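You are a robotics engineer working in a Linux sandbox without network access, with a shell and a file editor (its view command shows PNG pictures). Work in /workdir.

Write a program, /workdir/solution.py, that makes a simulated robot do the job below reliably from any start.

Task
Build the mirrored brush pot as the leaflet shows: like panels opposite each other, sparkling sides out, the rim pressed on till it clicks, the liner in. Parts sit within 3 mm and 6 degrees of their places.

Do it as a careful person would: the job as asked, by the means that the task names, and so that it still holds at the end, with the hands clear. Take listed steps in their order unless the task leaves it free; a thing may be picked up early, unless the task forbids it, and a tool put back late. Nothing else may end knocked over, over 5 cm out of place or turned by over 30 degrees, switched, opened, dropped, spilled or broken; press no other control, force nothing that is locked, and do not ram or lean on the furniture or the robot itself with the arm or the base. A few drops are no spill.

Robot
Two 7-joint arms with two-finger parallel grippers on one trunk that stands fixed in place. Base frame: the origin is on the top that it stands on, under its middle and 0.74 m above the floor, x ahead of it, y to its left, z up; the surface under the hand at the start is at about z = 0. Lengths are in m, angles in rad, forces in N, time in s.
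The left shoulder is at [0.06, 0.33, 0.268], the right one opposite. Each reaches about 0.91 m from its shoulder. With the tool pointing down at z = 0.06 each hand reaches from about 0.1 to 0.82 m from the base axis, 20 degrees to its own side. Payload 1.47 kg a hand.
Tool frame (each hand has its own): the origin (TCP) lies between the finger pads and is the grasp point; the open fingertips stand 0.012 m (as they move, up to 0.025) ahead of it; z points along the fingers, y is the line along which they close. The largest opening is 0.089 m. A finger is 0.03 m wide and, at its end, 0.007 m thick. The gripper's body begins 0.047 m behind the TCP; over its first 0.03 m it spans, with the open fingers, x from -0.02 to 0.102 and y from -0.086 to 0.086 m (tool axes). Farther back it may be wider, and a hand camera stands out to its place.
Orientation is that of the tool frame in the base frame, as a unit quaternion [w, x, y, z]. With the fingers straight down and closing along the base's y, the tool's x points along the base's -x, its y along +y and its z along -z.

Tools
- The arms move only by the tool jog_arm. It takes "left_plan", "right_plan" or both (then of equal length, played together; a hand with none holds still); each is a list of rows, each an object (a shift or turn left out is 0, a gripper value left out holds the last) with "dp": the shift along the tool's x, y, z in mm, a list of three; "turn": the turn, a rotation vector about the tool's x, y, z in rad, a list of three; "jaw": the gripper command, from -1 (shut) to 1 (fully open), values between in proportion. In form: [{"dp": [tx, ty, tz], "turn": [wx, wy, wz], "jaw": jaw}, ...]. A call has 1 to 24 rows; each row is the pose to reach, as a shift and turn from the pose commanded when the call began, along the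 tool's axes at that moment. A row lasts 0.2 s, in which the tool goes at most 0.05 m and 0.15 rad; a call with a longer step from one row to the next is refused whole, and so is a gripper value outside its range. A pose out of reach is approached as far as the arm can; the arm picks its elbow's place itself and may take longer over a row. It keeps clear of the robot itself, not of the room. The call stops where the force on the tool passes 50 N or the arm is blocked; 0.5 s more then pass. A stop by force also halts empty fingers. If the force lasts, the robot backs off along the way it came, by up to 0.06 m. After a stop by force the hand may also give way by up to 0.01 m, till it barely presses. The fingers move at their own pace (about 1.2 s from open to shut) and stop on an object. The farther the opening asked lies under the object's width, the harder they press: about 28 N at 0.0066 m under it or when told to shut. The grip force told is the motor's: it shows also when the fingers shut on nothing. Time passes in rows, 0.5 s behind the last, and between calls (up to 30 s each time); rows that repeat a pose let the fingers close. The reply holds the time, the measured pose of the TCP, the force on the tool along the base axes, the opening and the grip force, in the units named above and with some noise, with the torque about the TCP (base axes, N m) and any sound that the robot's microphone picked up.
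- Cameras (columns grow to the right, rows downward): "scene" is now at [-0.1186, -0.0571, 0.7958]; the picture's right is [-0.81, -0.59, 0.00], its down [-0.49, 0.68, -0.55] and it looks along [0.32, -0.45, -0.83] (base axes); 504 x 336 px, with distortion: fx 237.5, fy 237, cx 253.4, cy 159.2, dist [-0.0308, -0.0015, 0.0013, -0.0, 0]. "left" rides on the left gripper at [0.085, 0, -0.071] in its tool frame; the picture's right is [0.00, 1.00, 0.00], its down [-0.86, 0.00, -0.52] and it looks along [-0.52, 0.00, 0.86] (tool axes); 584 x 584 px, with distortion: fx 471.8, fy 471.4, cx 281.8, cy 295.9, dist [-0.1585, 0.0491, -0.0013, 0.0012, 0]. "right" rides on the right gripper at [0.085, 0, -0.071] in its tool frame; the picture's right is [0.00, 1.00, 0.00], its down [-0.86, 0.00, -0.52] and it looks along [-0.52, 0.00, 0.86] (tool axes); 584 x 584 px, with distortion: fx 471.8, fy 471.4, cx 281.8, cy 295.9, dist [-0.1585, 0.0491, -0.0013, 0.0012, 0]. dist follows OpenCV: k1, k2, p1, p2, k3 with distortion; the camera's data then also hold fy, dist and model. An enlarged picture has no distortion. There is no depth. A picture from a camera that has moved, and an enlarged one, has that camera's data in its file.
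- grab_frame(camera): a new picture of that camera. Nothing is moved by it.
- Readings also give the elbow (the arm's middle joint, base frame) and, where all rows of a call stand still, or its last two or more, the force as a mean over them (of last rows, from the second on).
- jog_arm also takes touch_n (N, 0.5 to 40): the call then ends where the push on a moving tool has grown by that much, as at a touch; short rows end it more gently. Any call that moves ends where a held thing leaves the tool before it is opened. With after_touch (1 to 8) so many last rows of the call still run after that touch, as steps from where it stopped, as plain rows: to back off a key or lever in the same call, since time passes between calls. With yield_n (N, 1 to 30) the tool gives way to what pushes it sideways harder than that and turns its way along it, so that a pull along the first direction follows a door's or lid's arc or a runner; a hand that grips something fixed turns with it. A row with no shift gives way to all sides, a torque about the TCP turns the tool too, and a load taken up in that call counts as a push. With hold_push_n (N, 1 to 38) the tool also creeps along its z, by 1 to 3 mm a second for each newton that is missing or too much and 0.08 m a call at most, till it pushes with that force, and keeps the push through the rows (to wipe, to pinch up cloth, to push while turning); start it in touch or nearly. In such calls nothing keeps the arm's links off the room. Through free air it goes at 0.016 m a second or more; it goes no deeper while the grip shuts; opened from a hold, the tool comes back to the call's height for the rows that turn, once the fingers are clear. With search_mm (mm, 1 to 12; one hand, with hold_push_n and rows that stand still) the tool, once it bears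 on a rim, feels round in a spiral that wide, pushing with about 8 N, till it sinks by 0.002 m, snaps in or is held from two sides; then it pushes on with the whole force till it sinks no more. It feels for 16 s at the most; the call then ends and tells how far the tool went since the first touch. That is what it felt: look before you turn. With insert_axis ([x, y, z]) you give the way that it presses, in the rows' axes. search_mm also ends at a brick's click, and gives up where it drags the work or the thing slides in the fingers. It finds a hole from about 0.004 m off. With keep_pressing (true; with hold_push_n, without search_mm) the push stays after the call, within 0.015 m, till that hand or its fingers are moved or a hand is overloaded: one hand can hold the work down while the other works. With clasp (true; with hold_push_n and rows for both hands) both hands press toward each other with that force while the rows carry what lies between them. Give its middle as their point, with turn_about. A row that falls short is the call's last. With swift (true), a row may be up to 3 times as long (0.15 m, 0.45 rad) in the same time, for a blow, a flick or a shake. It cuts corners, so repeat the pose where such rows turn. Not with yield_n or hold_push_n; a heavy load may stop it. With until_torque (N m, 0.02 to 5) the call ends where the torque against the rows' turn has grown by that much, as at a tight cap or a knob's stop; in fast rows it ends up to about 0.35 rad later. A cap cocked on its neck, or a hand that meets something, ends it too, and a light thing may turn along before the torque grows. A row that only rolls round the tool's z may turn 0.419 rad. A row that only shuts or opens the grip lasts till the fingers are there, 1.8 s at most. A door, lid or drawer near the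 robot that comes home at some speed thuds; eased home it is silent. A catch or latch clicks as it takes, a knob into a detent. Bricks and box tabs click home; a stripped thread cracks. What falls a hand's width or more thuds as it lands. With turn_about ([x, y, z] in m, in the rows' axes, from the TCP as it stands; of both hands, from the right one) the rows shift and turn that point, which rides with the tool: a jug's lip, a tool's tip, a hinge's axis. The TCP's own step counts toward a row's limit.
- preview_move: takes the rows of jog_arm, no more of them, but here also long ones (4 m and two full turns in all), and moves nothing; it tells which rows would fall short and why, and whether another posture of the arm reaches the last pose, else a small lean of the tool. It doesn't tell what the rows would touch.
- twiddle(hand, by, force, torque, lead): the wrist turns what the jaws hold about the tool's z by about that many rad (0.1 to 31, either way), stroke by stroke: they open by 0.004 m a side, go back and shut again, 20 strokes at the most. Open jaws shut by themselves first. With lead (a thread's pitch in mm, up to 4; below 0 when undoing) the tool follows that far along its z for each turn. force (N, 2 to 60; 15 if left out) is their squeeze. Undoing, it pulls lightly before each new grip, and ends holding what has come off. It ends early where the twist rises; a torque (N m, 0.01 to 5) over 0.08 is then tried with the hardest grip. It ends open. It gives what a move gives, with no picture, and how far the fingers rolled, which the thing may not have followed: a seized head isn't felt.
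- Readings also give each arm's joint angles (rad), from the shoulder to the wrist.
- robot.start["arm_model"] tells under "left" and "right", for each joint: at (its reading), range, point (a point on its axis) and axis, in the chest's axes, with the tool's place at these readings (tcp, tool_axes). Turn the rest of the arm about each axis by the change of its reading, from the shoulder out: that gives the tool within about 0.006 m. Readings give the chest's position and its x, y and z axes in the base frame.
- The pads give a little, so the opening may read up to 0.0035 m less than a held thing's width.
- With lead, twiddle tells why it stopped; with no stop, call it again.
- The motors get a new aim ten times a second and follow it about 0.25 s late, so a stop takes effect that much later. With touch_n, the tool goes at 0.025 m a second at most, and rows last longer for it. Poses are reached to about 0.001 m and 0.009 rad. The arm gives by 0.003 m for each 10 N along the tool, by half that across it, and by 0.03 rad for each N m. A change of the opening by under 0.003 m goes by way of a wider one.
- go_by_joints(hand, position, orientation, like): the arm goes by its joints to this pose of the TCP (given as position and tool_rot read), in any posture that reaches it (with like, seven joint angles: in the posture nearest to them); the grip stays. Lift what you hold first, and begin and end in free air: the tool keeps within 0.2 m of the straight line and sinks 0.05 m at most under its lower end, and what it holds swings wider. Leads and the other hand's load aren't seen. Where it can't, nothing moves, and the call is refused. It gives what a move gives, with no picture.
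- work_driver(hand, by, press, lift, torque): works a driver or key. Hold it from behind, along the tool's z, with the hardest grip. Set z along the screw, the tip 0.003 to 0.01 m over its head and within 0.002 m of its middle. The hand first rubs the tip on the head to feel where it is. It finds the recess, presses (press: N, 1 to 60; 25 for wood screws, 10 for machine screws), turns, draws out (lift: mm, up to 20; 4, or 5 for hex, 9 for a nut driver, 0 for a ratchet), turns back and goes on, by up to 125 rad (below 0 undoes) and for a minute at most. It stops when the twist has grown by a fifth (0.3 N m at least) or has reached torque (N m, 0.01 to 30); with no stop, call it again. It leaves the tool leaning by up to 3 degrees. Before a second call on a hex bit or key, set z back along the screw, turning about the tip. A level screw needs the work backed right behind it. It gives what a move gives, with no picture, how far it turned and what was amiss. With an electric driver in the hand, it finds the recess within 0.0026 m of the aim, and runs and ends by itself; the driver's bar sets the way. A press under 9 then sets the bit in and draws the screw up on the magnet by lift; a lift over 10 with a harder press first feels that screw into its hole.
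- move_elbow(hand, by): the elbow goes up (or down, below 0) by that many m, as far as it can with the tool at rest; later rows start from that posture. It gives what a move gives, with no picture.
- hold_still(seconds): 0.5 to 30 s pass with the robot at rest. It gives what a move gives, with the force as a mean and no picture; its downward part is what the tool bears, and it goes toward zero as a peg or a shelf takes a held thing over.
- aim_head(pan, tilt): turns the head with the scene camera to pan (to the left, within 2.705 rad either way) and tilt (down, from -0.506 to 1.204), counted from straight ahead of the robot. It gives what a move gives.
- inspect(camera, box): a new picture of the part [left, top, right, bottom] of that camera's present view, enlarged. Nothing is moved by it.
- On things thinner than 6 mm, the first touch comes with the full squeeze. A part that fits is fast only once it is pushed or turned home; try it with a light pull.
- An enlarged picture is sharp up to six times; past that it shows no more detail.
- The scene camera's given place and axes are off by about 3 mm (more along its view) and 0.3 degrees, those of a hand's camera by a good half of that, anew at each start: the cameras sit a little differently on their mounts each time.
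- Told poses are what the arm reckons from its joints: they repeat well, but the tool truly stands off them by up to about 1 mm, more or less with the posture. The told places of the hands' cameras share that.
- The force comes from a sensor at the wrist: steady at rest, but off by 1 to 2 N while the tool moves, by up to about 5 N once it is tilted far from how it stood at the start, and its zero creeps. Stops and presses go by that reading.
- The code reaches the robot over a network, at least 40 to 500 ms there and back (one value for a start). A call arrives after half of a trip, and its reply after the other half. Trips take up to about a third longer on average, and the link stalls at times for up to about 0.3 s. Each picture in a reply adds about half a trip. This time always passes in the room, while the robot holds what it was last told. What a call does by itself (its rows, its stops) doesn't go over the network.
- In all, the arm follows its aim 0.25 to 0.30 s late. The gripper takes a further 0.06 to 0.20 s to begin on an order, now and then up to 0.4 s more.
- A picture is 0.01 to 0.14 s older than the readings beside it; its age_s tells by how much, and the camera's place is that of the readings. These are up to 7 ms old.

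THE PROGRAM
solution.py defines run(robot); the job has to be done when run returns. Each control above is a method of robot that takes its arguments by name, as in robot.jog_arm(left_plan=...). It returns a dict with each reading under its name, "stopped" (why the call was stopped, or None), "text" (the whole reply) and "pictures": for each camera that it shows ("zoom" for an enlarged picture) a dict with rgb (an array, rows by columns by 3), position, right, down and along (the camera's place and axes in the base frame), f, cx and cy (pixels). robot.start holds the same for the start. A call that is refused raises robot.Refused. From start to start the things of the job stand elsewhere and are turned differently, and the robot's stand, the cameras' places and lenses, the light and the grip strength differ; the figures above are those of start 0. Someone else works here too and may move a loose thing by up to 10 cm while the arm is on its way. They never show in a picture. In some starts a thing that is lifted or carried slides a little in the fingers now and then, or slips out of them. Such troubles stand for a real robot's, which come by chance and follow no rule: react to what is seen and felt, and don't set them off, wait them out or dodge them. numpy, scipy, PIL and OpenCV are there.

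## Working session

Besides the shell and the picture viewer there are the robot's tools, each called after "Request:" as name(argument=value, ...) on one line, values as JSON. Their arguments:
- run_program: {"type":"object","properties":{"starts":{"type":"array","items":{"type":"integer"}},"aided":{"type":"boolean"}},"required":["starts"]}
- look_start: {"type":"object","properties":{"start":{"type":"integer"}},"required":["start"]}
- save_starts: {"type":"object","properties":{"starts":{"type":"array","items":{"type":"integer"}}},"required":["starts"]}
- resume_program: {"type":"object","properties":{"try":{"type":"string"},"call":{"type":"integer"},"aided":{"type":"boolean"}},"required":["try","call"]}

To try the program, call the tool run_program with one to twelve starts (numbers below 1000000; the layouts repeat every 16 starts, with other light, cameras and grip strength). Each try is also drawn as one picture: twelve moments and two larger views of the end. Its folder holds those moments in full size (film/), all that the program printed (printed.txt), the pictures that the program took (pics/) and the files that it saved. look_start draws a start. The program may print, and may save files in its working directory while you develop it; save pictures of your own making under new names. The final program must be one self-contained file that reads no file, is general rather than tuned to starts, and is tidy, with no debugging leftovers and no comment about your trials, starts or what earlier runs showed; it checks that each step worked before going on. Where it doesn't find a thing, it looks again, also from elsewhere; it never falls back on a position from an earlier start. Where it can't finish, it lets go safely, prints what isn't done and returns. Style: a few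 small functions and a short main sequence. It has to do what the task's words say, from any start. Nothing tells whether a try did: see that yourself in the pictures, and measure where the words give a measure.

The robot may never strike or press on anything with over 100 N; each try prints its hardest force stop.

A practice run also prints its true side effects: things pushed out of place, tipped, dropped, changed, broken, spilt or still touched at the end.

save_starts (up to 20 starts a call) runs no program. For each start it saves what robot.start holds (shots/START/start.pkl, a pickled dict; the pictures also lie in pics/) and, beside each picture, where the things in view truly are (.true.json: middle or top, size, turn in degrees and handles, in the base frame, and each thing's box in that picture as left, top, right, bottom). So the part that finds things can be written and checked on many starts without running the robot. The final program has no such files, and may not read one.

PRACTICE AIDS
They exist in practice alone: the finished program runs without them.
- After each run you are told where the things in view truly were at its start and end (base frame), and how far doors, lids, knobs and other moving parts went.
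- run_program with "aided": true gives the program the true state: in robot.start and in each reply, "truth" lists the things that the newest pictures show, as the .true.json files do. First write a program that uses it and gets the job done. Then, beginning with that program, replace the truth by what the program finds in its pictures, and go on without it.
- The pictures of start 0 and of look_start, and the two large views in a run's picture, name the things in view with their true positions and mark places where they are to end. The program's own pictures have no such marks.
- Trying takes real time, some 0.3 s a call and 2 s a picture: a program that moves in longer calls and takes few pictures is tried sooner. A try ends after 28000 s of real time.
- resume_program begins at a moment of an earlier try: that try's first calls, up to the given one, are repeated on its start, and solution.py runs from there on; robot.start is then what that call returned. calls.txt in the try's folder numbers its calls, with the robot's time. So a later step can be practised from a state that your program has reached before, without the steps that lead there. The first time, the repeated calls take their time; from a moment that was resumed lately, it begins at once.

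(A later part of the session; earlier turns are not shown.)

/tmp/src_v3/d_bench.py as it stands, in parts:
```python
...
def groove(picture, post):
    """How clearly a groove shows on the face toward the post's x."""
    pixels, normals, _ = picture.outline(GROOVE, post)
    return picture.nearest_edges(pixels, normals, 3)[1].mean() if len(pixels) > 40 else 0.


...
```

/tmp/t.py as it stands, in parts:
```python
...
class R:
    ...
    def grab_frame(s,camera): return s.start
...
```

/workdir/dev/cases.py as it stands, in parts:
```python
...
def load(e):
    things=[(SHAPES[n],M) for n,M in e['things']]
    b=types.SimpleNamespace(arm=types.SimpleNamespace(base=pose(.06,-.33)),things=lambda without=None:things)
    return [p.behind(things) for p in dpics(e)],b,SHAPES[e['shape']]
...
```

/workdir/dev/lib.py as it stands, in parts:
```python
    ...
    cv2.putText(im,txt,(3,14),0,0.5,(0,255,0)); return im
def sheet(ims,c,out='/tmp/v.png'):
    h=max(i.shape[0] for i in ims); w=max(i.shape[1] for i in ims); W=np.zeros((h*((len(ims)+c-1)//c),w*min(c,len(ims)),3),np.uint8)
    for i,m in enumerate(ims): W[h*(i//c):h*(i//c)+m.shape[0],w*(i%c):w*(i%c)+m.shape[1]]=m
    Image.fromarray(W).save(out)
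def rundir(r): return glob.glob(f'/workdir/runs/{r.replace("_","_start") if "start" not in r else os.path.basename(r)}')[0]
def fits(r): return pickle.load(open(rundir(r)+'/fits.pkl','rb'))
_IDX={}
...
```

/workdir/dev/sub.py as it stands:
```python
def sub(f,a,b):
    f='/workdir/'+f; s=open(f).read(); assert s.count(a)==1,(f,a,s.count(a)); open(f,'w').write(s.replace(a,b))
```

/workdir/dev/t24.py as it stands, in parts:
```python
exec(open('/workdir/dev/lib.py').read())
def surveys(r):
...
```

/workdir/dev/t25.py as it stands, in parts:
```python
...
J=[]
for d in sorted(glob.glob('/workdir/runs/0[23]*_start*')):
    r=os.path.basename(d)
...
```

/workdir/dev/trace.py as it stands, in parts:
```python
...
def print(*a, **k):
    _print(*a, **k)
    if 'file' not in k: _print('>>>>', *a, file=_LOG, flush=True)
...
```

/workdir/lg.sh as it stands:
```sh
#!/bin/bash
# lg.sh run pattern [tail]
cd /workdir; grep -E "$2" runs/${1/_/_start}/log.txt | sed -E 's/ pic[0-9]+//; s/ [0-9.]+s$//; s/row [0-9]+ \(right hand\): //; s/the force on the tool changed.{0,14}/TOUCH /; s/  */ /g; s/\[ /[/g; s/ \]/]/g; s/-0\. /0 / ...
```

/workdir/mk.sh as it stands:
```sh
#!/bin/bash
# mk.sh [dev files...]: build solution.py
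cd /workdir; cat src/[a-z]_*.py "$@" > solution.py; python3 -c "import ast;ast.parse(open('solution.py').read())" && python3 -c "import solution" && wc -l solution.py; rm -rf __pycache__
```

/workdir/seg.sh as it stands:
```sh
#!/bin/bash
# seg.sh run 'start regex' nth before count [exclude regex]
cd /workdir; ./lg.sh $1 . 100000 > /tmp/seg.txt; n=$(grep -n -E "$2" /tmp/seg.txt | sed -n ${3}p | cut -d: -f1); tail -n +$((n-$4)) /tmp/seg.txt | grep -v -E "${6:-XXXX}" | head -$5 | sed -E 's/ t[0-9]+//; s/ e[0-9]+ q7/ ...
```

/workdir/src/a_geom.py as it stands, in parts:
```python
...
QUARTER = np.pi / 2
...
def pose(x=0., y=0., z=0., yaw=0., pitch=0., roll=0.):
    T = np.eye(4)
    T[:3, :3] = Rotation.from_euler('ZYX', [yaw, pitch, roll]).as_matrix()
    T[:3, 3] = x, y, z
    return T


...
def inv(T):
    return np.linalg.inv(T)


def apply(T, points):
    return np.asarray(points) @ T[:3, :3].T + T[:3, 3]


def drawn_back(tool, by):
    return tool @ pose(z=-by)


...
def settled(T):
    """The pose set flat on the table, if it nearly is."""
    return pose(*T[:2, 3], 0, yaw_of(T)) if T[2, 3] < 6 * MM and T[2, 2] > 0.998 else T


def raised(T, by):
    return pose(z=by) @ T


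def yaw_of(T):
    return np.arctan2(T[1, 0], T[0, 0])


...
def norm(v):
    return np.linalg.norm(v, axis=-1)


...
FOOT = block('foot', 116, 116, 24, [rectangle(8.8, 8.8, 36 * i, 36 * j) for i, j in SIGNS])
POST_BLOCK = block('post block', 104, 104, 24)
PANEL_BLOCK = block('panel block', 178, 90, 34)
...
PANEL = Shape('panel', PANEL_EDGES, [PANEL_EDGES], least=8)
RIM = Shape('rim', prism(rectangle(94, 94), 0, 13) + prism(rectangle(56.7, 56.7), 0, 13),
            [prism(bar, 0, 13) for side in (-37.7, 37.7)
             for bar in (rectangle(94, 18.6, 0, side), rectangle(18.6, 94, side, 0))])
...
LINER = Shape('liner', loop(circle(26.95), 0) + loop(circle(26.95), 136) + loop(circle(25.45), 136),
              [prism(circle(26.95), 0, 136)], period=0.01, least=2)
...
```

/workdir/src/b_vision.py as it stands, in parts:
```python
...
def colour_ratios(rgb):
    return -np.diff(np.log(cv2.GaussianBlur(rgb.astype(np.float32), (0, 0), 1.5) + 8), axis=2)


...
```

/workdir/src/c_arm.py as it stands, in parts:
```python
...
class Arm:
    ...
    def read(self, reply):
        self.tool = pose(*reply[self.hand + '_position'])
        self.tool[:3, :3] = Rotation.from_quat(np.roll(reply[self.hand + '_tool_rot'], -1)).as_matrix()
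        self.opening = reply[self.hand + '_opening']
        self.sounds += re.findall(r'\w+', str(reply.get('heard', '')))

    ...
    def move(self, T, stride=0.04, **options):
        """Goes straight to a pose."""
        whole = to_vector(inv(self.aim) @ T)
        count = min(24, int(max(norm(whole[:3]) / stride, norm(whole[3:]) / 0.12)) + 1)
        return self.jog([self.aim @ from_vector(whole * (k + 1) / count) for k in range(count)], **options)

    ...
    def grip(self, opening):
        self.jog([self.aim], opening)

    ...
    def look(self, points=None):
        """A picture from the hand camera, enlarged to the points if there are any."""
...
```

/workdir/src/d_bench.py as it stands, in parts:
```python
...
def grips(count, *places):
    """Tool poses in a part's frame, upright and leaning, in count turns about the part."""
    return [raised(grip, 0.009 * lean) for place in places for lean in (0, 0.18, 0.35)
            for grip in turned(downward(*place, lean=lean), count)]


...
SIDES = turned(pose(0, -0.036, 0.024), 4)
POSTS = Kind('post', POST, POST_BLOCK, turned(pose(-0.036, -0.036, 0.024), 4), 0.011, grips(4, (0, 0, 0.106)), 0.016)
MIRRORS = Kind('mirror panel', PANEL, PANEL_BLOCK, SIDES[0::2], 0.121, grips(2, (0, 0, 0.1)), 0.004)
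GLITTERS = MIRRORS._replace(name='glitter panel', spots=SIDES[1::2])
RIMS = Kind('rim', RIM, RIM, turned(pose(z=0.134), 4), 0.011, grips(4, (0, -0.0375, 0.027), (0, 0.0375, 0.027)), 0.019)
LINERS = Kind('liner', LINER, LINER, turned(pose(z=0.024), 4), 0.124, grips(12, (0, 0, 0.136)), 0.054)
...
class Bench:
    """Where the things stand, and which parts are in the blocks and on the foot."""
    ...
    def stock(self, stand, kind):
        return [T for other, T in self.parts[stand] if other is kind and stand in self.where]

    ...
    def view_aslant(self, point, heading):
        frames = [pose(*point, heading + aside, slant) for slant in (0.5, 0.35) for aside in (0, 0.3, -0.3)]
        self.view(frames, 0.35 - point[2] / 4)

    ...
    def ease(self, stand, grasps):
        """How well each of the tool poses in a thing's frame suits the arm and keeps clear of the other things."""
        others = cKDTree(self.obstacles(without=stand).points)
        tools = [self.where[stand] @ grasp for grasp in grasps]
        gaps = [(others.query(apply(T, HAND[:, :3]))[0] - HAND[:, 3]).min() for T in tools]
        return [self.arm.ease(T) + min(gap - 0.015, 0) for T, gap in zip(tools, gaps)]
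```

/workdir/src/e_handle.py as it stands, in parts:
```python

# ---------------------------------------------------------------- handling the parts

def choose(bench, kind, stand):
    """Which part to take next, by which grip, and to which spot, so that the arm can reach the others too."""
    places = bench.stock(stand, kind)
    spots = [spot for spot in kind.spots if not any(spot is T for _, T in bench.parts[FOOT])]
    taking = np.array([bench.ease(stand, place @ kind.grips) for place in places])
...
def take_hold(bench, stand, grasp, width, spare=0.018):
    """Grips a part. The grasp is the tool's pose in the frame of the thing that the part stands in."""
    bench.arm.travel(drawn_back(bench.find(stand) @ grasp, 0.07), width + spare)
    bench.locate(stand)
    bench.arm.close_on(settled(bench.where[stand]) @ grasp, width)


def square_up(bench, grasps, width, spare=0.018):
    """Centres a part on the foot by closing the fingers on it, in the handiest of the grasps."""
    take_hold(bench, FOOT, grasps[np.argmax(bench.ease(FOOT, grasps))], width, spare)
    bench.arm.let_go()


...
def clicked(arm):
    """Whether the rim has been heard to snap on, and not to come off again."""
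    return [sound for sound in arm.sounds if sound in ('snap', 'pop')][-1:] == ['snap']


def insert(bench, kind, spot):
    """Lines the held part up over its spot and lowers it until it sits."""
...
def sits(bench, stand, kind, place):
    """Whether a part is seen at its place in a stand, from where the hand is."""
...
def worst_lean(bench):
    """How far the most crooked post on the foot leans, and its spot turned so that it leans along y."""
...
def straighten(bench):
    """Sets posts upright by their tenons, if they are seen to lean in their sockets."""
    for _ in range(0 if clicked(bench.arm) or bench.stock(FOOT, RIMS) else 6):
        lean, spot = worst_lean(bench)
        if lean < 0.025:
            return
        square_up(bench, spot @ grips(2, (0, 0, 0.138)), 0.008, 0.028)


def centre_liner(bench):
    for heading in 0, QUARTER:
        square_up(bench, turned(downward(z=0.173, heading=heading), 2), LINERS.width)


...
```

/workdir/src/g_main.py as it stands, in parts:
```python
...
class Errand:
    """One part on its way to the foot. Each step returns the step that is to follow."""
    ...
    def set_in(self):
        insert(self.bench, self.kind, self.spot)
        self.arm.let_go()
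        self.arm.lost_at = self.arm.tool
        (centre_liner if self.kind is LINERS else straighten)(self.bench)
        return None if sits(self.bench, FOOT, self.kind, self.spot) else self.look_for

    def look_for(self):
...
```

```bash
cd /workdir; ./seg.sh 034_105 'step mirror panel set_in' 1 0 112 'swing|take_hold panel' | cut -c1-150
```

```text
== step mirror panel set_in
179 command<move [229.1 -499.9 314.7] F [0.6 -0.1 -0.2] o3.9 g26 q 0.60 
181 command<move [256.5 -314.6 276.7] F [0.2 -0.2 0] o3.9 g26 q -2.56 
 fit#72 measure_load<insert panel 0.79 [-0.9 0 6.2 0 0 0.2] ERR [0.9 0.5 1.5] yaw -0.4 tilt 1/0.4 SLID [-0.3 -0.9 7.7]
 fit#73 measure_load<insert panel 0.80 [0 0 0 0 0 0] ERR [0.9 0.5 1.5] yaw -0.4 tilt 1/0.4 SLID [0.6 -0.9 1.5]
 fit#74 locate<insert foot 0.84 [-0.6 0.2 -1.5 0 0 0.2] ERR [0.3 0.8 -0.2] yaw 0.0 tilt 0/0.3
 fit#75 locate<insert foot 0.76 [-0.7 0.3 -0.2 0 0 0.1] ERR [0.3 1 1.1] yaw -0.1 tilt 0/0.3
184 command<move [255.5 -313.5 254.9] F [-0.1 -0.1 -0.3] o3.9 g25 q -2.57 
185 command<insert [256.2 -313.7 131.1] F [0.2 0 1.2] o3.9 g26 q -2.56 TOUCH 
186 command<grip [256.2 -313.7 131] F [0.6 -0.3 0.4] o18.8 g0 q -2.56 
187 command<move [255.6 -314.2 200.6] F [0.4 0 0.4] o18.8 g0 q -2.55 
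 fit#76 locate<worst_lean foot 0.88 [0.3 -0.4 -0.8 0 0 0.1] ERR [0.4 0.5 0.3] yaw 0.1 tilt 0/0.2
 fit#77 locate<worst_lean foot 0.72 [0.2 -0.2 0.6 0 0 0] ERR [0.4 0.7 1.7] yaw -0.0 tilt 0/0.2
 fit#78 worst_lean<straighten post 0.60 [0 -0.1 0 0.1 -0.2 -0] ERR [0.3 -0.2 1.8] yaw -0.1 tilt 0/0.1
 fit#79 worst_lean<straighten post 0.81 [-0.1 0.1 0 0.1 0.1 0] ERR [0.1 0.8 1.9] yaw -0.0 tilt 0/0.2
 fit#80 worst_lean<straighten post 0.83 [0 0 0 -0.4 0 0] ERR [0.5 0.6 1.5] yaw -0.0 tilt 0/0.2
 fit#81 worst_lean<straighten post 0.80 [-0.2 -0.1 0 0.2 0.4 0] ERR [1.3 0.5 1.5] yaw -0.0 tilt 0/0.3
 fit#82 locate<sits foot 0.87 [0.1 -0.1 -1.4 0 0 0.1] ERR [0.4 0.5 0.3] yaw 0.1 tilt 0/0.2
 fit#83 locate<sits foot 0.71 [0 0 -0.2 0 0 0] ERR [0.3 0.7 1.4] yaw -0.0 tilt 0/0.2
 fit#84 sits<set_in panel 0.86 [0.1 0 0.2 0.1 0 0] ERR [0.5 0.5 1.6] yaw -0.0 tilt 0/0.3
== step mirror panel fetch
191 command<move [255.8 -313.3 319.9] F [0.4 -0.3 0.5] o18.8 g0 q -2.56 
193 command<grip [280.5 -489.8 320.3] F [0.7 -0.1 0.4] o22.1 g0 q 0.74 
194 command<move [280.3 -489.5 180.3] F [0.3 -0.2 0.6] o22.1 g0 q 0.74 
196 command<move [281.1 -490 165.1] F [0.3 -0.2 0.8] o22.1 g0 q 0.74 
197 command<move [280.7 -489.9 109.7] F [0.5 0 0.5] o22.1 g0 q 0.74 
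198 command<grip [280.7 -489.8 109.5] F [0.2 -0.3 0.5] o3.9 g26 q 0.75 
199 command<move [281.1 -490.3 140] F [0.3 -0.1 -0.2] o3.9 g26 q 0.75 
== step mirror panel set_in
200 command<move [280.9 -490.1 314.8] F [0.4 0 -0.3] o3.9 g26 q 0.75 
202 command<move [221.6 -376.5 276.4] F [0.4 0.1 -0.1] o3.9 g26 q 0.23 
 fit#86 measure_load<insert panel 0.75 [-0.6 0 -1.6 0.1 0 0.1] ERR [-0.8 0.8 1] yaw -0.0 tilt 0/0.2 SLID [0.5 0.2 -0.6]
 fit#87 measure_load<insert panel 0.75 [-0.1 0 0.1 0 0.1 -0] ERR [-0.9 0.8 0.9] yaw -0.0 tilt 0/0.3 SLID [1.1 0.3 1]
 fit#88 locate<insert foot 0.85 [0.3 0.2 -0.5 0 0 0.2] ERR [0.7 0.7 1] yaw 0.2 tilt 0/0.2
 fit#89 locate<insert foot 0.71 [0.3 0 0.2 0 0 0] ERR [0.6 0.5 1.7] yaw -0.0 tilt 0/0.2
205 command<move [222.5 -377.2 247.6] F [0.5 -0.3 -0.2] o3.9 g26 q 0.23 
206 command<insert [223.3 -377.4 123.4] F [0.5 -0.2 1.4] o3.9 g26 q 0.23 TOUCH 
207 command<grip [222.5 -376.7 123.6] F [0.5 -0.1 0.3] o18.8 g0 q 0.23 
208 command<move [222.6 -377.2 193.7] F [0.7 -0.2 0.4] o18.8 g0 q 0.23 
 fit#90 locate<worst_lean foot 0.77 [-0.5 0 -1.1 0 0 0.2] ERR [0.2 0.7 0.6] yaw 0.2 tilt 0/0.2
 fit#91 locate<worst_lean foot 0.60 [-0.4 0.1 -0.4 0 0 0.1] ERR [0.2 0.7 1.3] yaw 0.1 tilt 0/0.2
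 fit#92 worst_lean<straighten post 0.73 [0 0 0 0 0.1 0] ERR [-0.1 0 1.4] yaw 0.1 tilt 0/0.3
 fit#93 worst_lean<straighten post 0.76 [0 -0.1 0.1 5.6 -0.1 -0] ERR [-0.2 0.3 0.3] yaw 0.1 tilt 5/5.3
 fit#94 worst_lean<straighten post 0.82 [-0.1 0.1 0 0 0.1 0] ERR [0 0.8 1.1] yaw 0.1 tilt 0/0.3
 fit#95 worst_lean<straighten post 0.67 [0 -0.1 0.1 0.2 -6.1 -0] ERR [-0.1 0.4 -0.1] yaw -1.0 tilt 5/6.3
210 command<move [222.4 -377.3 320] F [0.5 -0.1 0.4] o18.8 g0 q 0.23 
212 command<grip [201.7 -338 319.8] F [0.1 -0.1 0.5] o36.1 g0 q -0.84 
213 command<move [201.2 -337.7 231.6] F [0.2 -0.1 0.6] o36.1 g0 q -0.78 
 fit#96 locate<take_hold foot 0.48 [0.5 -0.2 -0.8 0 0 -0.6] ERR [0.6 0.3 0.5] yaw -0.5 tilt 0/0.2
 fit#97 locate<take_hold foot 0.31 [0.7 0.3 -0.1 0 0 -0] ERR [1 0.6 1.2] yaw 0.1 tilt 0/0.2
215 command<move [200 -342.6 218.5] F [0.3 0 0.5] o36.1 g0 q -0.79 
216 command<move [190.8 -359.9 164.9] F [0.1 0 0.5] o36.1 g0 q -0.80 
217 command<grip [189.9 -359.5 164.6] F [-1.9 1.4 1] o8.1 g28 q -0.80 
218 command<grip [190.6 -360 164.6] F [-0.2 0.3 0.6] o23.2 g0 q -0.80 
219 command<move [202.4 -338.5 230.4] F [0.2 0.1 0.7] o23.2 g0 q -0.78 
 fit#98 locate<worst_lean foot 0.45 [-0.6 2.5 -0.8 0 0 -0.3] ERR [1.7 3.2 0.4] yaw -0.2 tilt 0/0.2
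 fit#99 locate<worst_lean foot 0.31 [-0.1 0 -0.4 0 0 0.1] ERR [1 0.7 0.8] yaw 0.2 tilt 0/0.2
 fit#100 worst_lean<straighten post 0.85 [0 0 0.1 -0.1 -0.1 -0] ERR [0.6 -0.1 1] yaw 0.2 tilt 0/0.2
 fit#101 worst_lean<straighten post 0.66 [0 0 0.1 5.7 -0.9 0] ERR [0.3 0.5 -0.2] yaw 0.1 tilt 5/5.6
 fit#102 worst_lean<straighten post 0.65 [0 0 0 0 0.1 0] ERR [0.5 0.6 0.7] yaw 0.2 tilt 0/0.3
 fit#103 worst_lean<straighten post 0.45 [0 0 0 0.2 -5.8 0] ERR [0.8 0.2 -0.6] yaw -0.8 tilt 5/6.1
221 command<grip [202.5 -338.7 231.3] F [0.2 0 0.5] o36.4 g0 q -0.78 
222 command<move [202.4 -338.6 231.2] F [0.2 -0.1 0.3] o36.4 g0 q -0.78 
 fit#104 locate<take_hold foot 0.43 [-0.1 6.2 -0.7 0 0 -0.7] ERR [3.9 6.1 0.1] yaw -0.5 tilt 0/0.2
 fit#105 locate<take_hold foot 0.32 [0.1 0 0 0 0 -0.2] ERR [1 0.6 0.8] yaw 0.0 tilt 0/0.2
224 command<move [199.8 -342.7 217.7] F [0.3 -0.1 0.6] o36.4 g0 q -0.78 
225 command<move [191 -358.9 164.6] F [0.1 -0.2 0.7] o36.4 g0 q -0.79 
226 command<grip [191 -358.8 164.8] F [-2.3 1.3 0.9] o8.1 g28 q -0.79 
227 command<grip [191.6 -359.4 164.8] F [-0.4 0.3 0.8] o23.2 g1 q -0.79 
228 command<move [202.8 -338.2 231.2] F [0.1 0 0.7] o23.2 g0 q -0.79 
 fit#106 locate<worst_lean foot 0.43 [-0.6 0.5 -0.1 0 0 0.1] ERR [0.7 1.3 0.7] yaw 0.1 tilt 0/0.2
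 fit#107 locate<worst_lean foot 0.31 [0.4 -0.2 -0.4 0 0 0.5] ERR [1.3 0.3 0.4] yaw 0.5 tilt 0/0.2
 fit#108 worst_lean<straighten post 0.84 [0 0 0.1 -0.2 -0.2 -0] ERR [0.9 -0.3 0.6] yaw 0.4 tilt 0/0.2
 fit#109 worst_lean<straighten post 0.68 [-0.1 0.1 0.1 5.7 -1.8 0] ERR [1.3 -0.4 -0.6] yaw 0.4 tilt 5/5.7
 fit#110 worst_lean<straighten post 0.61 [0 0 0.1 0 0.1 -0] ERR [0.6 0.2 0.3] yaw 0.4 tilt 0/0.2
 fit#111 worst_lean<straighten post 0.40 [0 0 0 -0.1 -5.8 0] ERR [1.3 -0.2 -1] yaw 0.5 tilt 5/6.1
230 command<move [202.3 -338.2 320.2] F [0.2 0.2 0.6] o23.2 g0 q -0.84 
232 command<grip [253.7 -394.2 320.2] F [0.3 0 0.6] o36.4 g0 q -1.37 
233 command<move [254 -393.2 232.5] F [0.3 0 0.4] o36.4 g0 q -1.35 
 fit#112 locate<take_hold foot 0.47 [-0.9 0 1 0 0 -0.4] ERR [0.5 0.8 1.4] yaw 0.1 tilt 0/0.2
 fit#113 locate<take_hold foot 0.38 [-0.6 -0.1 0.5 0 0 -0.4] ERR [0.6 0.5 0.9] yaw 0.0 tilt 0/0.2
235 command<move [253.8 -394.6 217.2] F [0.3 -0.2 0.5] o36.4 g0 q -1.36 
236 command<move [253.7 -394.3 161.3] F [0.4 -0.1 0.4] o36.4 g0 q -1.35 
237 command<grip [253.8 -394.4 161.6] F [1.7 -0.6 0.5] o8.1 g28 q -1.35 
238 command<grip [253.9 -394.5 161.5] F [0.6 0 0.2] o23.2 g0 q -1.36 
239 command<move [253.5 -394.4 232] F [0.6 0 0.2] o23.2 g0 q -1.36 
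 fit#114 locate<worst_lean foot 0.45 [-0.2 0.3 0.6 0 0 0.1] ERR [0.6 0.8 1.5] yaw 0.2 tilt 0/0.2
 fit#115 locate<worst_lean foot 0.31 [0 0.1 -0.6 0 0 -0.2] ERR [0.7 0.6 0.3] yaw -0.2 tilt 0/0.2
 fit#116 worst_lean<straighten post 0.71 [0 -0.1 0 -0.1 0 -0] ERR [0.5 -0.4 0.5] yaw -0.2 tilt 0/0.2
 fit#117 worst_lean<straighten post 0.75 [0 -0.1 0 5.5 -1.5 -0] ERR [0.4 -0.2 -0.8] yaw -0.3 tilt 5/5.5
 fit#118 worst_lean<straighten post 0.83 [-0.2 0 0.1 0.1 0.3 -0] ERR [0.4 0.7 0.3] yaw -0.2 tilt 0/0.5
 fit#119 worst_lean<straighten post 0.60 [-0.1 0.1 0 0 -5.3 0] ERR [0 0.5 -1.1] yaw -0.2 tilt 5/5.5
241 command<grip [253.6 -394.5 231.9] F [0.3 -0.1 0.4] o36.1 g0 q -1.36 
242 command<move [252.5 -394.1 233.1] F [0.2 -0.1 0.2] o36.1 g0 q -1.35 
 fit#120 locate<take_hold foot 0.47 [-0.1 -0.2 1.4 0 0 0.3] ERR [0.5 0.5 1.7] yaw 0.1 tilt 0/0.2
 fit#121 locate<take_hold foot 0.38 [0 -0.3 0.6 0 0 0.2] ERR [0.6 0.4 1] yaw 0.1 tilt 0/0.2
244 command<move [253.7 -394.5 218] F [0.3 0.1 0.4] o36.1 g0 q -1.36 
245 command<move [254.4 -394.6 161.7] F [0.4 -0.1 0.6] o36.1 g0 q -1.35 
246 command<grip [254.5 -394.7 161.7] F [0.9 -0.5 0.6] o8.1 g28 q -1.35 
247 command<grip [254.2 -394.5 161.7] F [0.5 -0.1 0.3] o23.2 g0 q -1.35 
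248 command<move [254 -394.6 231.7] F [0.3 0.1 0.3] o23.2 g0 q -1.36 
 fit#122 locate<worst_lean foot 0.49 [-0.3 0.4 0.8 0 0 0.1] ERR [0.5 0.9 1.8] yaw 0.1 tilt 0/0.2
 fit#123 locate<worst_lean foot 0.37 [-0.1 0.3 0.4 0 0 -0.1] ERR [0.6 0.7 1.3] yaw -0.0 tilt 0/0.2
 fit#124 worst_lean<straighten post 0.85 [0.2 -0.2 0 -0.1 -0.1 -0] ERR [0.3 -0.2 1.5] yaw -0.0 tilt 0/0.2
 fit#125 worst_lean<straighten post 0.74 [0 -0.1 0 5.4 -1.6 -0] ERR [0.3 0 0.2] yaw -0.1 tilt 5/5.4
 fit#126 worst_lean<straighten post 0.84 [-0.2 0 0.1 -0.1 0.2 -0] ERR [0.4 0.7 1.3] yaw -0.1 tilt 0/0.3
 fit#127 worst_lean<straighten post 0.63 [-0.1 0.2 0 -0.3 -5.2 0] ERR [0.2 0.7 -0] yaw -0.0 tilt 5/5.4
250 command<grip [253.9 -394.6 231.7] F [0.3 0.1 0.3] o36.1 g0 q -1.36 
251 command<move [253.1 -394.2 233.7] F [0.4 0.1 0.4] o36.4 g0 q -1.36 
 fit#128 locate<take_hold foot 0.50 [-0.3 0 0.3 0 0 0.1] ERR [0.3 0.9 1.6] yaw 0.1 tilt 0/0.2
 fit#129 locate<take_hold foot 0.38 [-0.3 0 -0.5 0 0 0] ERR [0.4 0.8 0.8] yaw 0.0 tilt 0/0.2
253 command<move [253.8 -394.3 218.7] F [0.4 0.1 0.7] o36.1 g0 q -1.36 
```

```bash
cd /workdir; cat > dev/res.py <<'E'


def _state(robot, F=None, label=''):
    T = robot.grab_frame(camera='scene')['truth']
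    f = [t for t in T if 'foot' in t['name']]
    F = pose(*f[0]['centre'][:2], 0, np.radians(f[0]['yaw'])) if F is None else F
    out = []
    for t in T:
        c = apply(inv(F), t['centre'])
        if norm(c[:2]) < 0.065 and 'foot' not in t['name']:
            g = np.round(c[:2] / .036)
            out.append('%s%d%d %s t%s' % (t['name'].split()[-1][:2], *g, np.round((c[:2] - g * .036) * 1000).astype(int), t['tilt']))
    print(label, ' | '.join(out))
    return F, T


def _bench(robot):
    """a bench from the truth"""
    bench = Bench(robot); F, T = _state(robot); bench.grey = np.median(colour_ratios(bench.arm.lens['rgb']), (0, 1))
    for t in T:
        P = pose(*t['centre'][:2], 0, np.radians(t['yaw'])); c = apply(inv(F), t['centre'])
        kind = {'grooved post': POSTS, 'crushed mirror panel': MIRRORS, 'glitter panel': GLITTERS, 'square pot rim': RIMS, 'teal pot liner': LINERS}.get(t['name'])
        stand = {'stone pot foot': FOOT, 'post block': POST_BLOCK, 'panel block': PANEL_BLOCK, 'square pot rim': RIM, 'teal pot liner': LINER}.get(t['name'])
        if kind and norm(c[:2]) < 0.065 and t['tilt'] < 8:
            spots = SIDES if kind.shape is PANEL else kind.spots
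            bench.parts[FOOT].append((kind, min(spots, key=lambda S: norm(S[:2, 3] - c[:2]))))
        elif stand and t['tilt'] < 3: bench.where[stand] = bench.last_seen[stand] = P
    return bench
E
cat > dev/x3.py <<'E'


def _run(robot):
    bench = _bench(robot); arm = bench.arm; F = bench.where[FOOT]
    arm.grip(0.019); _state(robot, F, 'opened')
    arm.move(drawn_back(arm.aim, 0.07), 0.015); _state(robot, F, 'back')
E
./mk.sh dev/trace.py dev/res.py dev/x3.py; sed -n '203,209p' runs/034_start105/calls.txt
```

```text
1493 solution.py
203 314.1 s inspect
204 314.6 s inspect
205 316.6 s jog_arm
206 325.1 s jog_arm
207 326.2 s jog_arm
208 327.8 s jog_arm
209 327.9 s inspect
```

Request:
resume_program(try="034_start105", call=206, aided=true)

```text
start 105: the program ran to its end; ended at 329 s after 7 calls; force stops 0; side effects: none; picture: runs/035_start105/film.png
truly, at the start (base frame, m): stone pot foot middle [0.228, -0.343, 0.012], turned 66.0 degrees; grooved post middle [0.206, -0.169, 0.079], turned 180.0 degrees; crushed mirror panel middle [0.231, -0.501, 0.064], turned -78.0 degrees; grooved post middle [0.206, -0.227, 0.079], turned 180.0 degrees; glitter panel middle [0.247, -0.593, 0.064], turned -78.0 degrees; grooved post middle [0.264, -0.169, 0.079], turned 180.0 degrees; crushed mirror panel middle [0.282, -0.49, 0.064], turned -78.0 degrees; grooved post middle [0.264, -0.227, 0.079], turned 180.0 degrees; glitter panel middle [0.298, -0.583, 0.064], turned -78.0 degrees; teal pot liner middle [0.055, -0.513, 0.068], turned 124.0 degrees; square pot rim middle [0.206, -0.071, 0.009], turned 18.0 degrees; panel block middle [0.264, -0.542, 0.017], turned -78.0 degrees; braced canvas middle [0.27, 0.095, 0.008],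 turned 0.0 degrees; short frame moulding middle [0.275, 0.217, 0.011], turned -180.0 degrees
truly, at the end (base frame, m): stone pot foot middle [0.239, -0.346, 0.012], turned 61.0 degrees; grooved post middle [0.185, -0.357, 0.08], turned -28.0 degrees; crushed mirror panel middle [0.256, -0.314, 0.078], turned 151.0 degrees; grooved post middle [0.258, -0.397, 0.08], turned 61.0 degrees; glitter panel middle [0.247, -0.593, 0.064], turned -78.0 degrees; grooved post middle [0.225, -0.297, 0.079], turned -119.0 degrees; crushed mirror panel middle [0.223, -0.378, 0.078], turned -29.0 degrees; grooved post middle [0.288, -0.331, 0.079], turned 151.0 degrees; glitter panel middle [0.298, -0.583, 0.064], turned -78.0 degrees; teal pot liner middle [0.055, -0.513, 0.068], turned 124.0 degrees; square pot rim middle [0.206, -0.071, 0.009], turned 18.0 degrees; panel block middle [0.264, -0.542, 0.017], turned -78.0 degrees; post block middle [0.235, -0.198, 0.012], turned -90.0 degrees; brush pot leaflet middle [0.514, -0.488, 0.133], turned -74.0 degrees; short frame moulding middle [0.275, 0.295, 0.011], turned -180.0 degrees; short frame moulding middle [0.275, 0.217, 0.011], turned -180.0 degrees
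 po-11 [0 6] t5 | pa10 [0 1] t0 | po-1-1 [ 1 -5] t6 | po11 [0 0] t0 | pa-10 [ 1 -1] t0 | po1-1 [1 0] t0
opened po-11 [0 6] t5 | pa10 [0 1] t0 | po-1-1 [ 1 -5] t5 | po11 [0 0] t0 | pa-10 [ 0 -2] t0 | po1-1 [1 0] t0
back po-11 [0 6] t5 | pa10 [0 1] t0 | po-1-1 [ 1 -5] t5 | po11 [0 0] t0 | pa-10 [ 0 -2] t1 | po1-1 [1 0] t0
VERDICT 6 parts, worst mm/deg [6. 5.]
```

```bash
cd /workdir; cat > dev/x3.py <<'E'


def _run(robot):
    bench = _bench(robot); arm = bench.arm; F = bench.where[FOOT]
    arm.grip(0.019); arm.move(drawn_back(arm.aim, 0.07), 0.015)
    lean, spot = worst_lean(bench)
    grasps = spot @ grips(2, (0, 0, 0.138))
    take_hold(bench, FOOT, grasps[np.argmax(bench.ease(FOOT, grasps))], 0.008, 0.028); _state(robot, F, 'held')
    arm.grip(0.023); _state(robot, F, 'open')
    robot.hold_still(seconds=2); _state(robot, F, 'later')
    arm.move(drawn_back(arm.aim, 0.07), 0.015); _state(robot, F, 'back')
    P = F @ SIDES[3]
    for side in -QUARTER + 0.5, -QUARTER - 0.5:
        bench.view_aslant(apply(P, (0, 0, 0.01)), yaw_of(P) + side); arm.look(apply(P, [(-.05, 0, 0), (.05, 0, 0.03)]))
E
./mk.sh dev/trace.py dev/res.py dev/x3.py
```

```text
1501 solution.py
```

Request:
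resume_program(try="034_start105", call=206, aided=true)

```text
start 105: the program ran to its end; ended at 361 s after 30 calls; force stops 0; side effects: none; picture: runs/036_start105/film.png
truly, at the start (base frame, m): stone pot foot middle [0.228, -0.343, 0.012], turned 66.0 degrees; grooved post middle [0.206, -0.169, 0.079], turned 180.0 degrees; crushed mirror panel middle [0.231, -0.501, 0.064], turned -78.0 degrees; grooved post middle [0.206, -0.227, 0.079], turned 180.0 degrees; glitter panel middle [0.247, -0.593, 0.064], turned -78.0 degrees; grooved post middle [0.264, -0.169, 0.079], turned 180.0 degrees; crushed mirror panel middle [0.282, -0.49, 0.064], turned -78.0 degrees; grooved post middle [0.264, -0.227, 0.079], turned 180.0 degrees; glitter panel middle [0.298, -0.583, 0.064], turned -78.0 degrees; teal pot liner middle [0.055, -0.513, 0.068], turned 124.0 degrees; square pot rim middle [0.206, -0.071, 0.009], turned 18.0 degrees; panel block middle [0.264, -0.542, 0.017], turned -78.0 degrees; braced canvas middle [0.27, 0.095, 0.008], turned 0.0 degrees; short frame moulding middle [0.275, 0.217, 0.011], turned -180.0 degrees
truly, at the end (base frame, m): stone pot foot middle [0.239, -0.346, 0.012], turned 61.0 degrees; grooved post middle [0.185, -0.357, 0.08], turned -28.0 degrees; crushed mirror panel middle [0.256, -0.314, 0.078], turned 151.0 degrees; grooved post middle [0.258, -0.398, 0.08], turned 61.0 degrees; glitter panel middle [0.247, -0.593, 0.064], turned -78.0 degrees; grooved post middle [0.225, -0.297, 0.079], turned -119.0 degrees; crushed mirror panel middle [0.223, -0.378, 0.079], turned -30.0 degrees; grooved post middle [0.288, -0.331, 0.079], turned 151.0 degrees; glitter panel middle [0.298, -0.583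, 0.064], turned -78.0 degrees; teal pot liner middle [0.055, -0.513, 0.068], turned 124.0 degrees; square pot rim middle [0.206, -0.071, 0.009], turned 18.0 degrees; panel block middle [0.264, -0.542, 0.017], turned -78.0 degrees; post block middle [0.235, -0.198, 0.012], turned -90.0 degrees; short frame moulding middle [0.275, 0.295, 0.011], turned -180.0 degrees; brush pot leaflet middle [0.514, -0.488, 0.133], turned -74.0 degrees; short frame moulding middle [0.275, 0.217, 0.011], turned -180.0 degrees
 po-11 [0 6] t5 | pa10 [0 1] t0 | po-1-1 [ 1 -5] t6 | po11 [0 0] t0 | pa-10 [ 1 -1] t0 | po1-1 [1 0] t0
held po-11 [0 1] t0 | pa10 [0 1] t0 | po-1-1 [ 0 -7] t7 | po11 [0 0] t0 | pa-10 [ 0 -2] t0 | po1-1 [1 0] t0
open po-11 [0 5] t4 | pa10 [0 1] t0 | po-1-1 [ 0 -6] t6 | po11 [0 0] t0 | pa-10 [ 0 -2] t0 | po1-1 [1 0] t0
later po-11 [0 5] t4 | pa10 [0 1] t0 | po-1-1 [ 0 -6] t6 | po11 [0 0] t0 | pa-10 [ 0 -2] t1 | po1-1 [1 0] t0
back po-11 [0 6] t5 | pa10 [0 1] t0 | po-1-1 [ 0 -6] t6 | po11 [0 0] t0 | pa-10 [ 0 -2] t1 | po1-1 [1 0] t0
VERDICT 6 parts, worst mm/deg [6. 6.]
```

```bash
cd /workdir; cat > dev/last.py <<'E'
import sys,glob
from PIL import Image
# last.py run n size | run a,b,c size
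d='/workdir/runs/'+sys.argv[1].replace('_','_start'); s=int(sys.argv[3])
fs=sorted(glob.glob(d+'/pics/*.png'),key=lambda f:int(f.split('/')[-1].split('_')[0]))
fs=[f for k in sys.argv[2].split(',') if k for f in fs if int(f.split('/')[-1].split('_')[0])==int(k)] if ',' in sys.argv[2] else fs[-int(sys.argv[2]):]
W=Image.new('RGB',(s*len(fs),s))
for i,f in enumerate(fs): W.paste(Image.open(f).resize((s,s)).rotate(180),(s*i,0))
W.save('/tmp/v.png')
E
python3 dev/last.py 036_105 2 500
```

```text
(no output)
```

View /tmp/v.png

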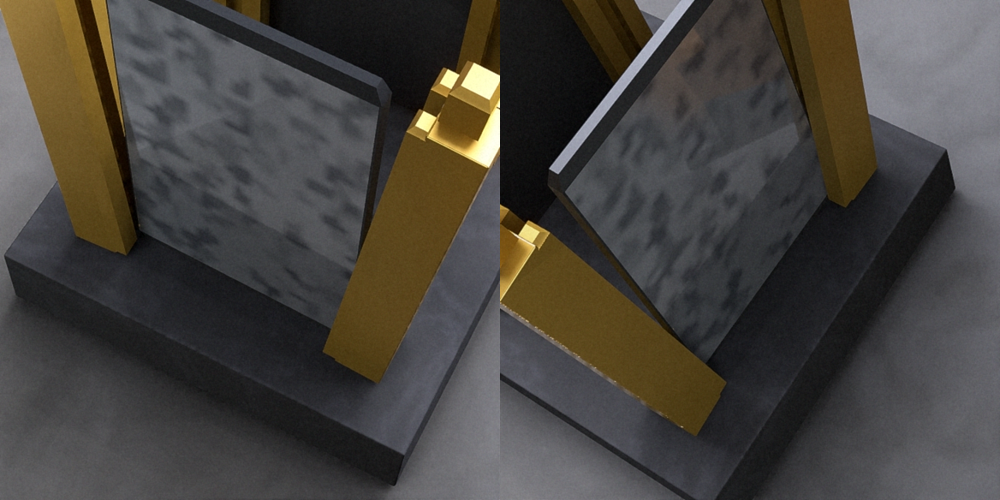

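```bash
cd /workdir; cat > dev/t26.py <<'E'
exec(open('/workdir/dev/lib.py').read())
rows=[]
for d in sorted(sum([glob.glob('/workdir/runs/%s*/fits.pkl'%p) for p in sys.argv[2:]],[])):
    r=d.split('/')[-2]; F=fits(r); Q=np.load(d.replace('fits.pkl','q.npy'))
    log=open(d.replace('fits.pkl','log.txt')).read()
    ends=[int(m) for m in re.findall(r'^(\d+) t\d+ command<insert',log,re.M)]
    def tool(n):
        q=Q[Q[:,0]<=n][-1]; T=pose(*q[1:4]); T[:3,:3]=Rotation.from_quat(np.roll(q[4:8],-1)).as_matrix(); return T
    for k,f in enumerate(F[:-3]):
        if f['who'].startswith('measure_load<insert') and F[k+1]['who']==f['who'] and F[k+3]['who'].startswith('locate<insert') and f['shape'][0][0]==sys.argv[1]:
            n=f['data']['n']; held=f['shape'][0][1]; mid=[0,0,{'panel':.054,'post':.055,'rim':.009,'liner':.068}[sys.argv[1]]]
            T0=tool(n); c=apply(f['T']@held,mid); tr=f['data']['truth']+F[k+3]['data']['truth']
            t=min(tr,key=lambda t:norm(t['centre']-c)); ft=[t for t in tr if 'foot' in t['name']]
            if not ft: continue
            R=T0[:3,:3].T; g=F[k+3] if F[k+3]['score']>min(F[k+2]['score']-.2,.55) else F[k+2]
            e=[m for m in ends if m>n][0]
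            FT=pose(*ft[0]['centre'][:2],0,np.radians(ft[0]['yaw']))
            loc=apply(inv(T0),t['centre']); 
            fin=apply(inv(FT)@tool(e),loc); fin=FT[:3,:3]@(fin-np.round(fin/.036)*.036)
            est=apply(inv(settled(g['T']))@tool(e)@inv(T0),c); est=FT[:3,:3]@(est-np.round(est/.036)*.036)
            est0=apply(inv(settled(g['T']))@tool(e-1)@inv(T0),c); est0=FT[:3,:3]@(est0-np.round(est0/.036)*.036)
            rows.append((r,np.r_[(R@(c-t['centre']))[:3],(R@(apply(T0@held,mid)-t['centre']))[:3],(R@(apply(g['T'],(0,0,.012))-ft[0]['centre']))[:3],(R@est0)[:2],(R@est)[:2],(R@fin)[:2]]*1000))
A=np.array([a for r,a in rows]); ok=(np.abs(A[:,:3])<5).all(1)&(np.abs(A[:,6:9])<5).all(1); A=A[ok]
print(len(A),'load err xyz | nominal err xyz | foot err xyz | servo top xy | servo end xy | final xy'); print(np.median(A,0)); print(1.48*np.median(abs(A-np.median(A,0)),0)); print(A.std(0))
for r,a in rows:
    if max(abs(a[-2:]))>1.7: print(r,a.round(1))
E
python3 dev/t26.py panel 034 031 032 028
```

```text
Traceback (most recent call last):
  File "/workdir/dev/t26.py", line 16, in <module>
    e=[m for m in ends if m>n][0]
      ~~~~~~~~~~~~~~~~~~~~~~~~^^^
IndexError: list index out of range
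```

```bash
cd /workdir; sed -i 's/command<insert/(?:command<)?insert/; s/e=\[m for m in ends if m>n\]\[0\]/e=([m for m in ends if m>n]+[n])[0]/' dev/t26.py; python3 dev/t26.py panel 034 031 032 028 027 026
```

```text
140 load err xyz | nominal err xyz | foot err xyz | servo top xy | servo end xy | final xy
[-0.15 -0.01 -0.98 -0.17 -0.09 -0.15  0.24 -0.41 -0.65  0.03  0.01 -0.1   0.06  0.17 -0.18]
[0.62 0.65 0.58 0.76 0.41 0.71 0.47 0.58 0.78 0.44 0.37 0.53 0.59 0.94 0.82]
[0.76 0.6  0.71 0.76 0.39 3.35 0.62 0.69 0.8  0.86 0.52 0.66 0.61 1.   0.82]
028_start55 [ 1.   1.3 -1.4 -0.1  0.5 -5.2  0.4  1.1 -1.8  2.1  0.  -1.4 -0.4 -1.9 -0.6]
031_start55 [ 2.9  0.8 -2.2  0.6 -0.  -4.8  0.5  0.2 -0.7  2.4  0.2 -1.3  1.2 -2.4 -0.6]
031_start57 [ 0.7 -0.7 -1.4  1.3 -0.4 -0.1  0.2 -0.4 -0.7  2.1 -0.3 -2.  -0.1 -1.7  1. ]
032_start55 [ 2.   0.8 -2.   0.8 -0.4 -0.5  0.7  0.6 -1.4  2.4 -0.3 -0.8 -0.  -2.  -0.3]
034_start103 [-0.6 -1.2  0.3 -0.3 -0.3  0.2  0.7 -0.  -0.7 -0.2 -0.1 -0.1 -0.5  2.   1.1]
034_start105 [-1.1 -0.3 -1.  -0.5 -0.2  0.6  0.3 -0.7 -1.7 -0.1  0.1 -0.2 -0.5  1.9 -0.6]
034_start105 [-0.8 -0.2 -1.1 -0.3 -0.  -1.3  0.  -0.7  0.6 -1.4 -0.6 -1.4  0.2  1.8 -0.7]
034_start105 [-0.2  0.1 -0.9 -0.   0.1 -0.5  0.2 -0.9  0.5 -0.   1.  -0.7  0.9  0.7 -1.9]
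034_start105 [-1.5 -0.3 -0.8 -1.   0.1 -1.   0.2 -1.1 -0.2 -0.1  0.4 -0.3  0.6  1.8 -1.4]
034_start105 [-1.7 -0.5 -1.  -1.6 -0.3 -0.7  0.1 -0.8  0.4  0.6 -0.5 -0.2  0.3  1.8 -0.6]
034_start105 [-1.2 -0.5 -0.2 -1.1 -0.6 -0.3  0.4 -0.7  0.7 -1.3 -0.1 -1.4 -0.   2.7 -0.1]
034_start105 [-1.4 -0.4 -0.7 -1.5 -0.1 -0.7  0.3 -0.8  0.3 -0.4  1.1 -0.7  1.5  2.1 -1.9]
034_start105 [-0.2 -0.5 -0.4 -0.2 -0.7 -0.3  0.3 -0.8  0.5 -1.9 -0.1 -1.8  0.6  2.  -0.8]
034_start105 [-0.3 -0.6 -1.6 -0.4 -0.3 -1.5  0.3 -0.8  0.7  0.   1.2 -0.1  2.3  0.4 -2.4]
034_start105 [-0.5  0.1 -0.6 -0.4  0.  -0.2  0.3 -0.8  0.5 -0.9 -0.2 -2.   0.1  2.5 -0.8]
034_start105 [-0.2  0.5 -1.   0.2  0.4 -0.8  0.4 -0.6  0.9  0.3  1.1 -0.   1.8  0.3 -2.9]
034_start105 [  0.4  -0.5  -2.   -0.2  -0.4   0.3   0.5  18.2  -0.9  -0.5   0.7  -0.5   0.3   0.6 -17.6]
034_start105 [-0.6 -0.8 -0.9 -1.  -0.8 -1.3  0.6 -1.1 -0.3 -1.4 -0.2 -0.6  0.5  2.  -0.9]
034_start105 [-0.6 -0.6 -0.6 -0.9 -0.5 -2.2 -0.1 -3.2  6.   0.   0.3  0.3  0.7  0.4 -3.3]
034_start108 [ 0.5 -1.4 -1.3  0.3 -0.9 -0.6 -1.6 -1.5 -0.7 -0.4  0.4 -0.2 -0.1 -2.4 -0.1]
034_start110 [ 2.  -0.7 -2.6  1.2 -0.6 -0.   1.3 -0.7 -1.  -0.2 -1.7 -0.1 -2.  -2.7  0.2]
```

```bash
cd /workdir; python3 - <<'E'
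import sys; sys.path.insert(0,'dev')
from sub import sub
sub('src/e_handle.py', '''    """Sets posts upright by their tenons, if they are seen to lean in their sockets."""
    for _ in range(0 if clicked(bench.arm) or bench.stock(FOOT, RIMS) else 6):
        lean, spot = worst_lean(bench)
        if lean < 0.025:
            return
        square_up(bench, spot @ grips(2, (0, 0, 0.138)), 0.008, 0.028)
''', '''    """Sets posts that lean in their sockets upright by their tenons. Tells whether all stand upright."""
    if clicked(bench.arm) or bench.stock(FOOT, RIMS):
        return True
    for _ in range(4):
        lean, spot = worst_lean(bench)
        if lean < UPRIGHT:
            return True
        square_up(bench, spot @ grips(2, (0, 0, 0.138)), 0.008, 0.028)
    return worst_lean(bench)[0] < 2 * UPRIGHT
''')
sub('src/e_handle.py', '''handling the parts

''', '''handling the parts

UPRIGHT = 0.025  # the lean of a post that still counts as none


''')
sub('src/g_main.py', '''        (centre_liner if self.kind is LINERS else straighten)(self.bench)
        return None if sits(self.bench, FOOT, self.kind, self.spot) else self.look_for
''', '''        if self.kind is LINERS:
            centre_liner(self.bench)
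        elif not straighten(self.bench) and self.kind.shape is PANEL:
            return self.pull_out
        return None if sits(self.bench, FOOT, self.kind, self.spot) else self.look_for

    def pull_out(self):
        """Lifts a panel that has caught on the lip of a groove."""
        grip = self.kind.grips[np.argmax(self.bench.ease(FOOT, self.spot @ self.kind.grips))]
        take_hold(self.bench, FOOT, self.spot @ grip, self.kind.width)
        self.arm.load = [(PANEL, inv(grip))]
        self.arm.move(raised(self.arm.aim, 0.12), 0.006)
        return self.set_in
''')
E
cat > dev/x3.py <<'E'


def _run(robot):
    bench = _bench(robot); arm = bench.arm; F = bench.where[FOOT]
    arm.grip(0.019); arm.move(drawn_back(arm.aim, 0.07), 0.015)
    e = Errand(bench, MIRRORS); e.spot = SIDES[3]; bench.parts[FOOT] = [p for p in bench.parts[FOOT] if p[1] is not e.spot]
    step = e.pull_out
    for _ in range(4):
        name = step.__name__; step = step(); _state(robot, F, name)
        if not step: break
E
./mk.sh dev/trace.py dev/res.py dev/x3.py
```

```text
1514 solution.py
```

Request:
resume_program(try="034_start105", call=206, aided=true)

```text
start 105: the program ran to its end; ended at 362 s after 24 calls; force stops 0; side effects: none; picture: runs/037_start105/film.png
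truly, at the start (base frame, m): stone pot foot middle [0.228, -0.343, 0.012], turned 66.0 degrees; grooved post middle [0.206, -0.169, 0.079], turned 180.0 degrees; crushed mirror panel middle [0.231, -0.501, 0.064], turned -78.0 degrees; grooved post middle [0.206, -0.227, 0.079], turned 180.0 degrees; glitter panel middle [0.247, -0.593, 0.064], turned -78.0 degrees; grooved post middle [0.264, -0.169, 0.079], turned 180.0 degrees; crushed mirror panel middle [0.282, -0.49, 0.064], turned -78.0 degrees; grooved post middle [0.264, -0.227, 0.079], turned 180.0 degrees; glitter panel middle [0.298, -0.583, 0.064], turned -78.0 degrees; teal pot liner middle [0.055, -0.513, 0.068], turned 124.0 degrees; square pot rim middle [0.206, -0.071, 0.009], turned 18.0 degrees; panel block middle [0.264, -0.542, 0.017], turned -78.0 degrees; braced canvas middle [0.27, 0.095, 0.008], turned 0.0 degrees; short frame moulding middle [0.275, 0.217, 0.011], turned -180.0 degrees
truly, at the end (base frame, m): stone pot foot middle [0.239, -0.346, 0.012], turned 61.0 degrees; grooved post middle [0.19, -0.36, 0.079], turned -28.0 degrees; crushed mirror panel middle [0.256, -0.314, 0.078], turned 151.0 degrees; grooved post middle [0.253, -0.395, 0.079], turned 61.0 degrees; glitter panel middle [0.247, -0.593, 0.064], turned -78.0 degrees; grooved post middle [0.225, -0.297, 0.079], turned -119.0 degrees; crushed mirror panel middle [0.222, -0.377, 0.078], turned -29.0 degrees; grooved post middle [0.288, -0.331, 0.079], turned 151.0 degrees; glitter panel middle [0.298, -0.583, 0.064], turned -78.0 degrees; teal pot liner middle [0.055, -0.513, 0.068], turned 124.0 degrees; square pot rim middle [0.206, -0.071, 0.009], turned 18.0 degrees; panel block middle [0.264, -0.542,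 0.017], turned -78.0 degrees; post block middle [0.235, -0.198, 0.012], turned -90.0 degrees; brush pot leaflet middle [0.514, -0.488, 0.133], turned -74.0 degrees; short frame moulding middle [0.275, 0.295, 0.011], turned -180.0 degrees; short frame moulding middle [0.275, 0.217, 0.011], turned -180.0 degrees
 po-11 [0 6] t5 | pa10 [0 1] t0 | po-1-1 [ 1 -5] t6 | po11 [0 0] t0 | pa-10 [ 1 -1] t0 | po1-1 [1 0] t0
pull_out po-11 [0 1] t0 | pa10 [0 1] t0 | po-1-1 [0 0] t0 | po11 [0 0] t0 | pa-10 [ 0 -2] t1 | po1-1 [1 0] t0
set_in po-11 [0 0] t0 | pa10 [0 1] t0 | po-1-1 [0 0] t0 | po11 [0 0] t0 | pa-10 [1 0] t0 | po1-1 [1 0] t0
VERDICT 6 parts, worst mm/deg [1. 1.]
```

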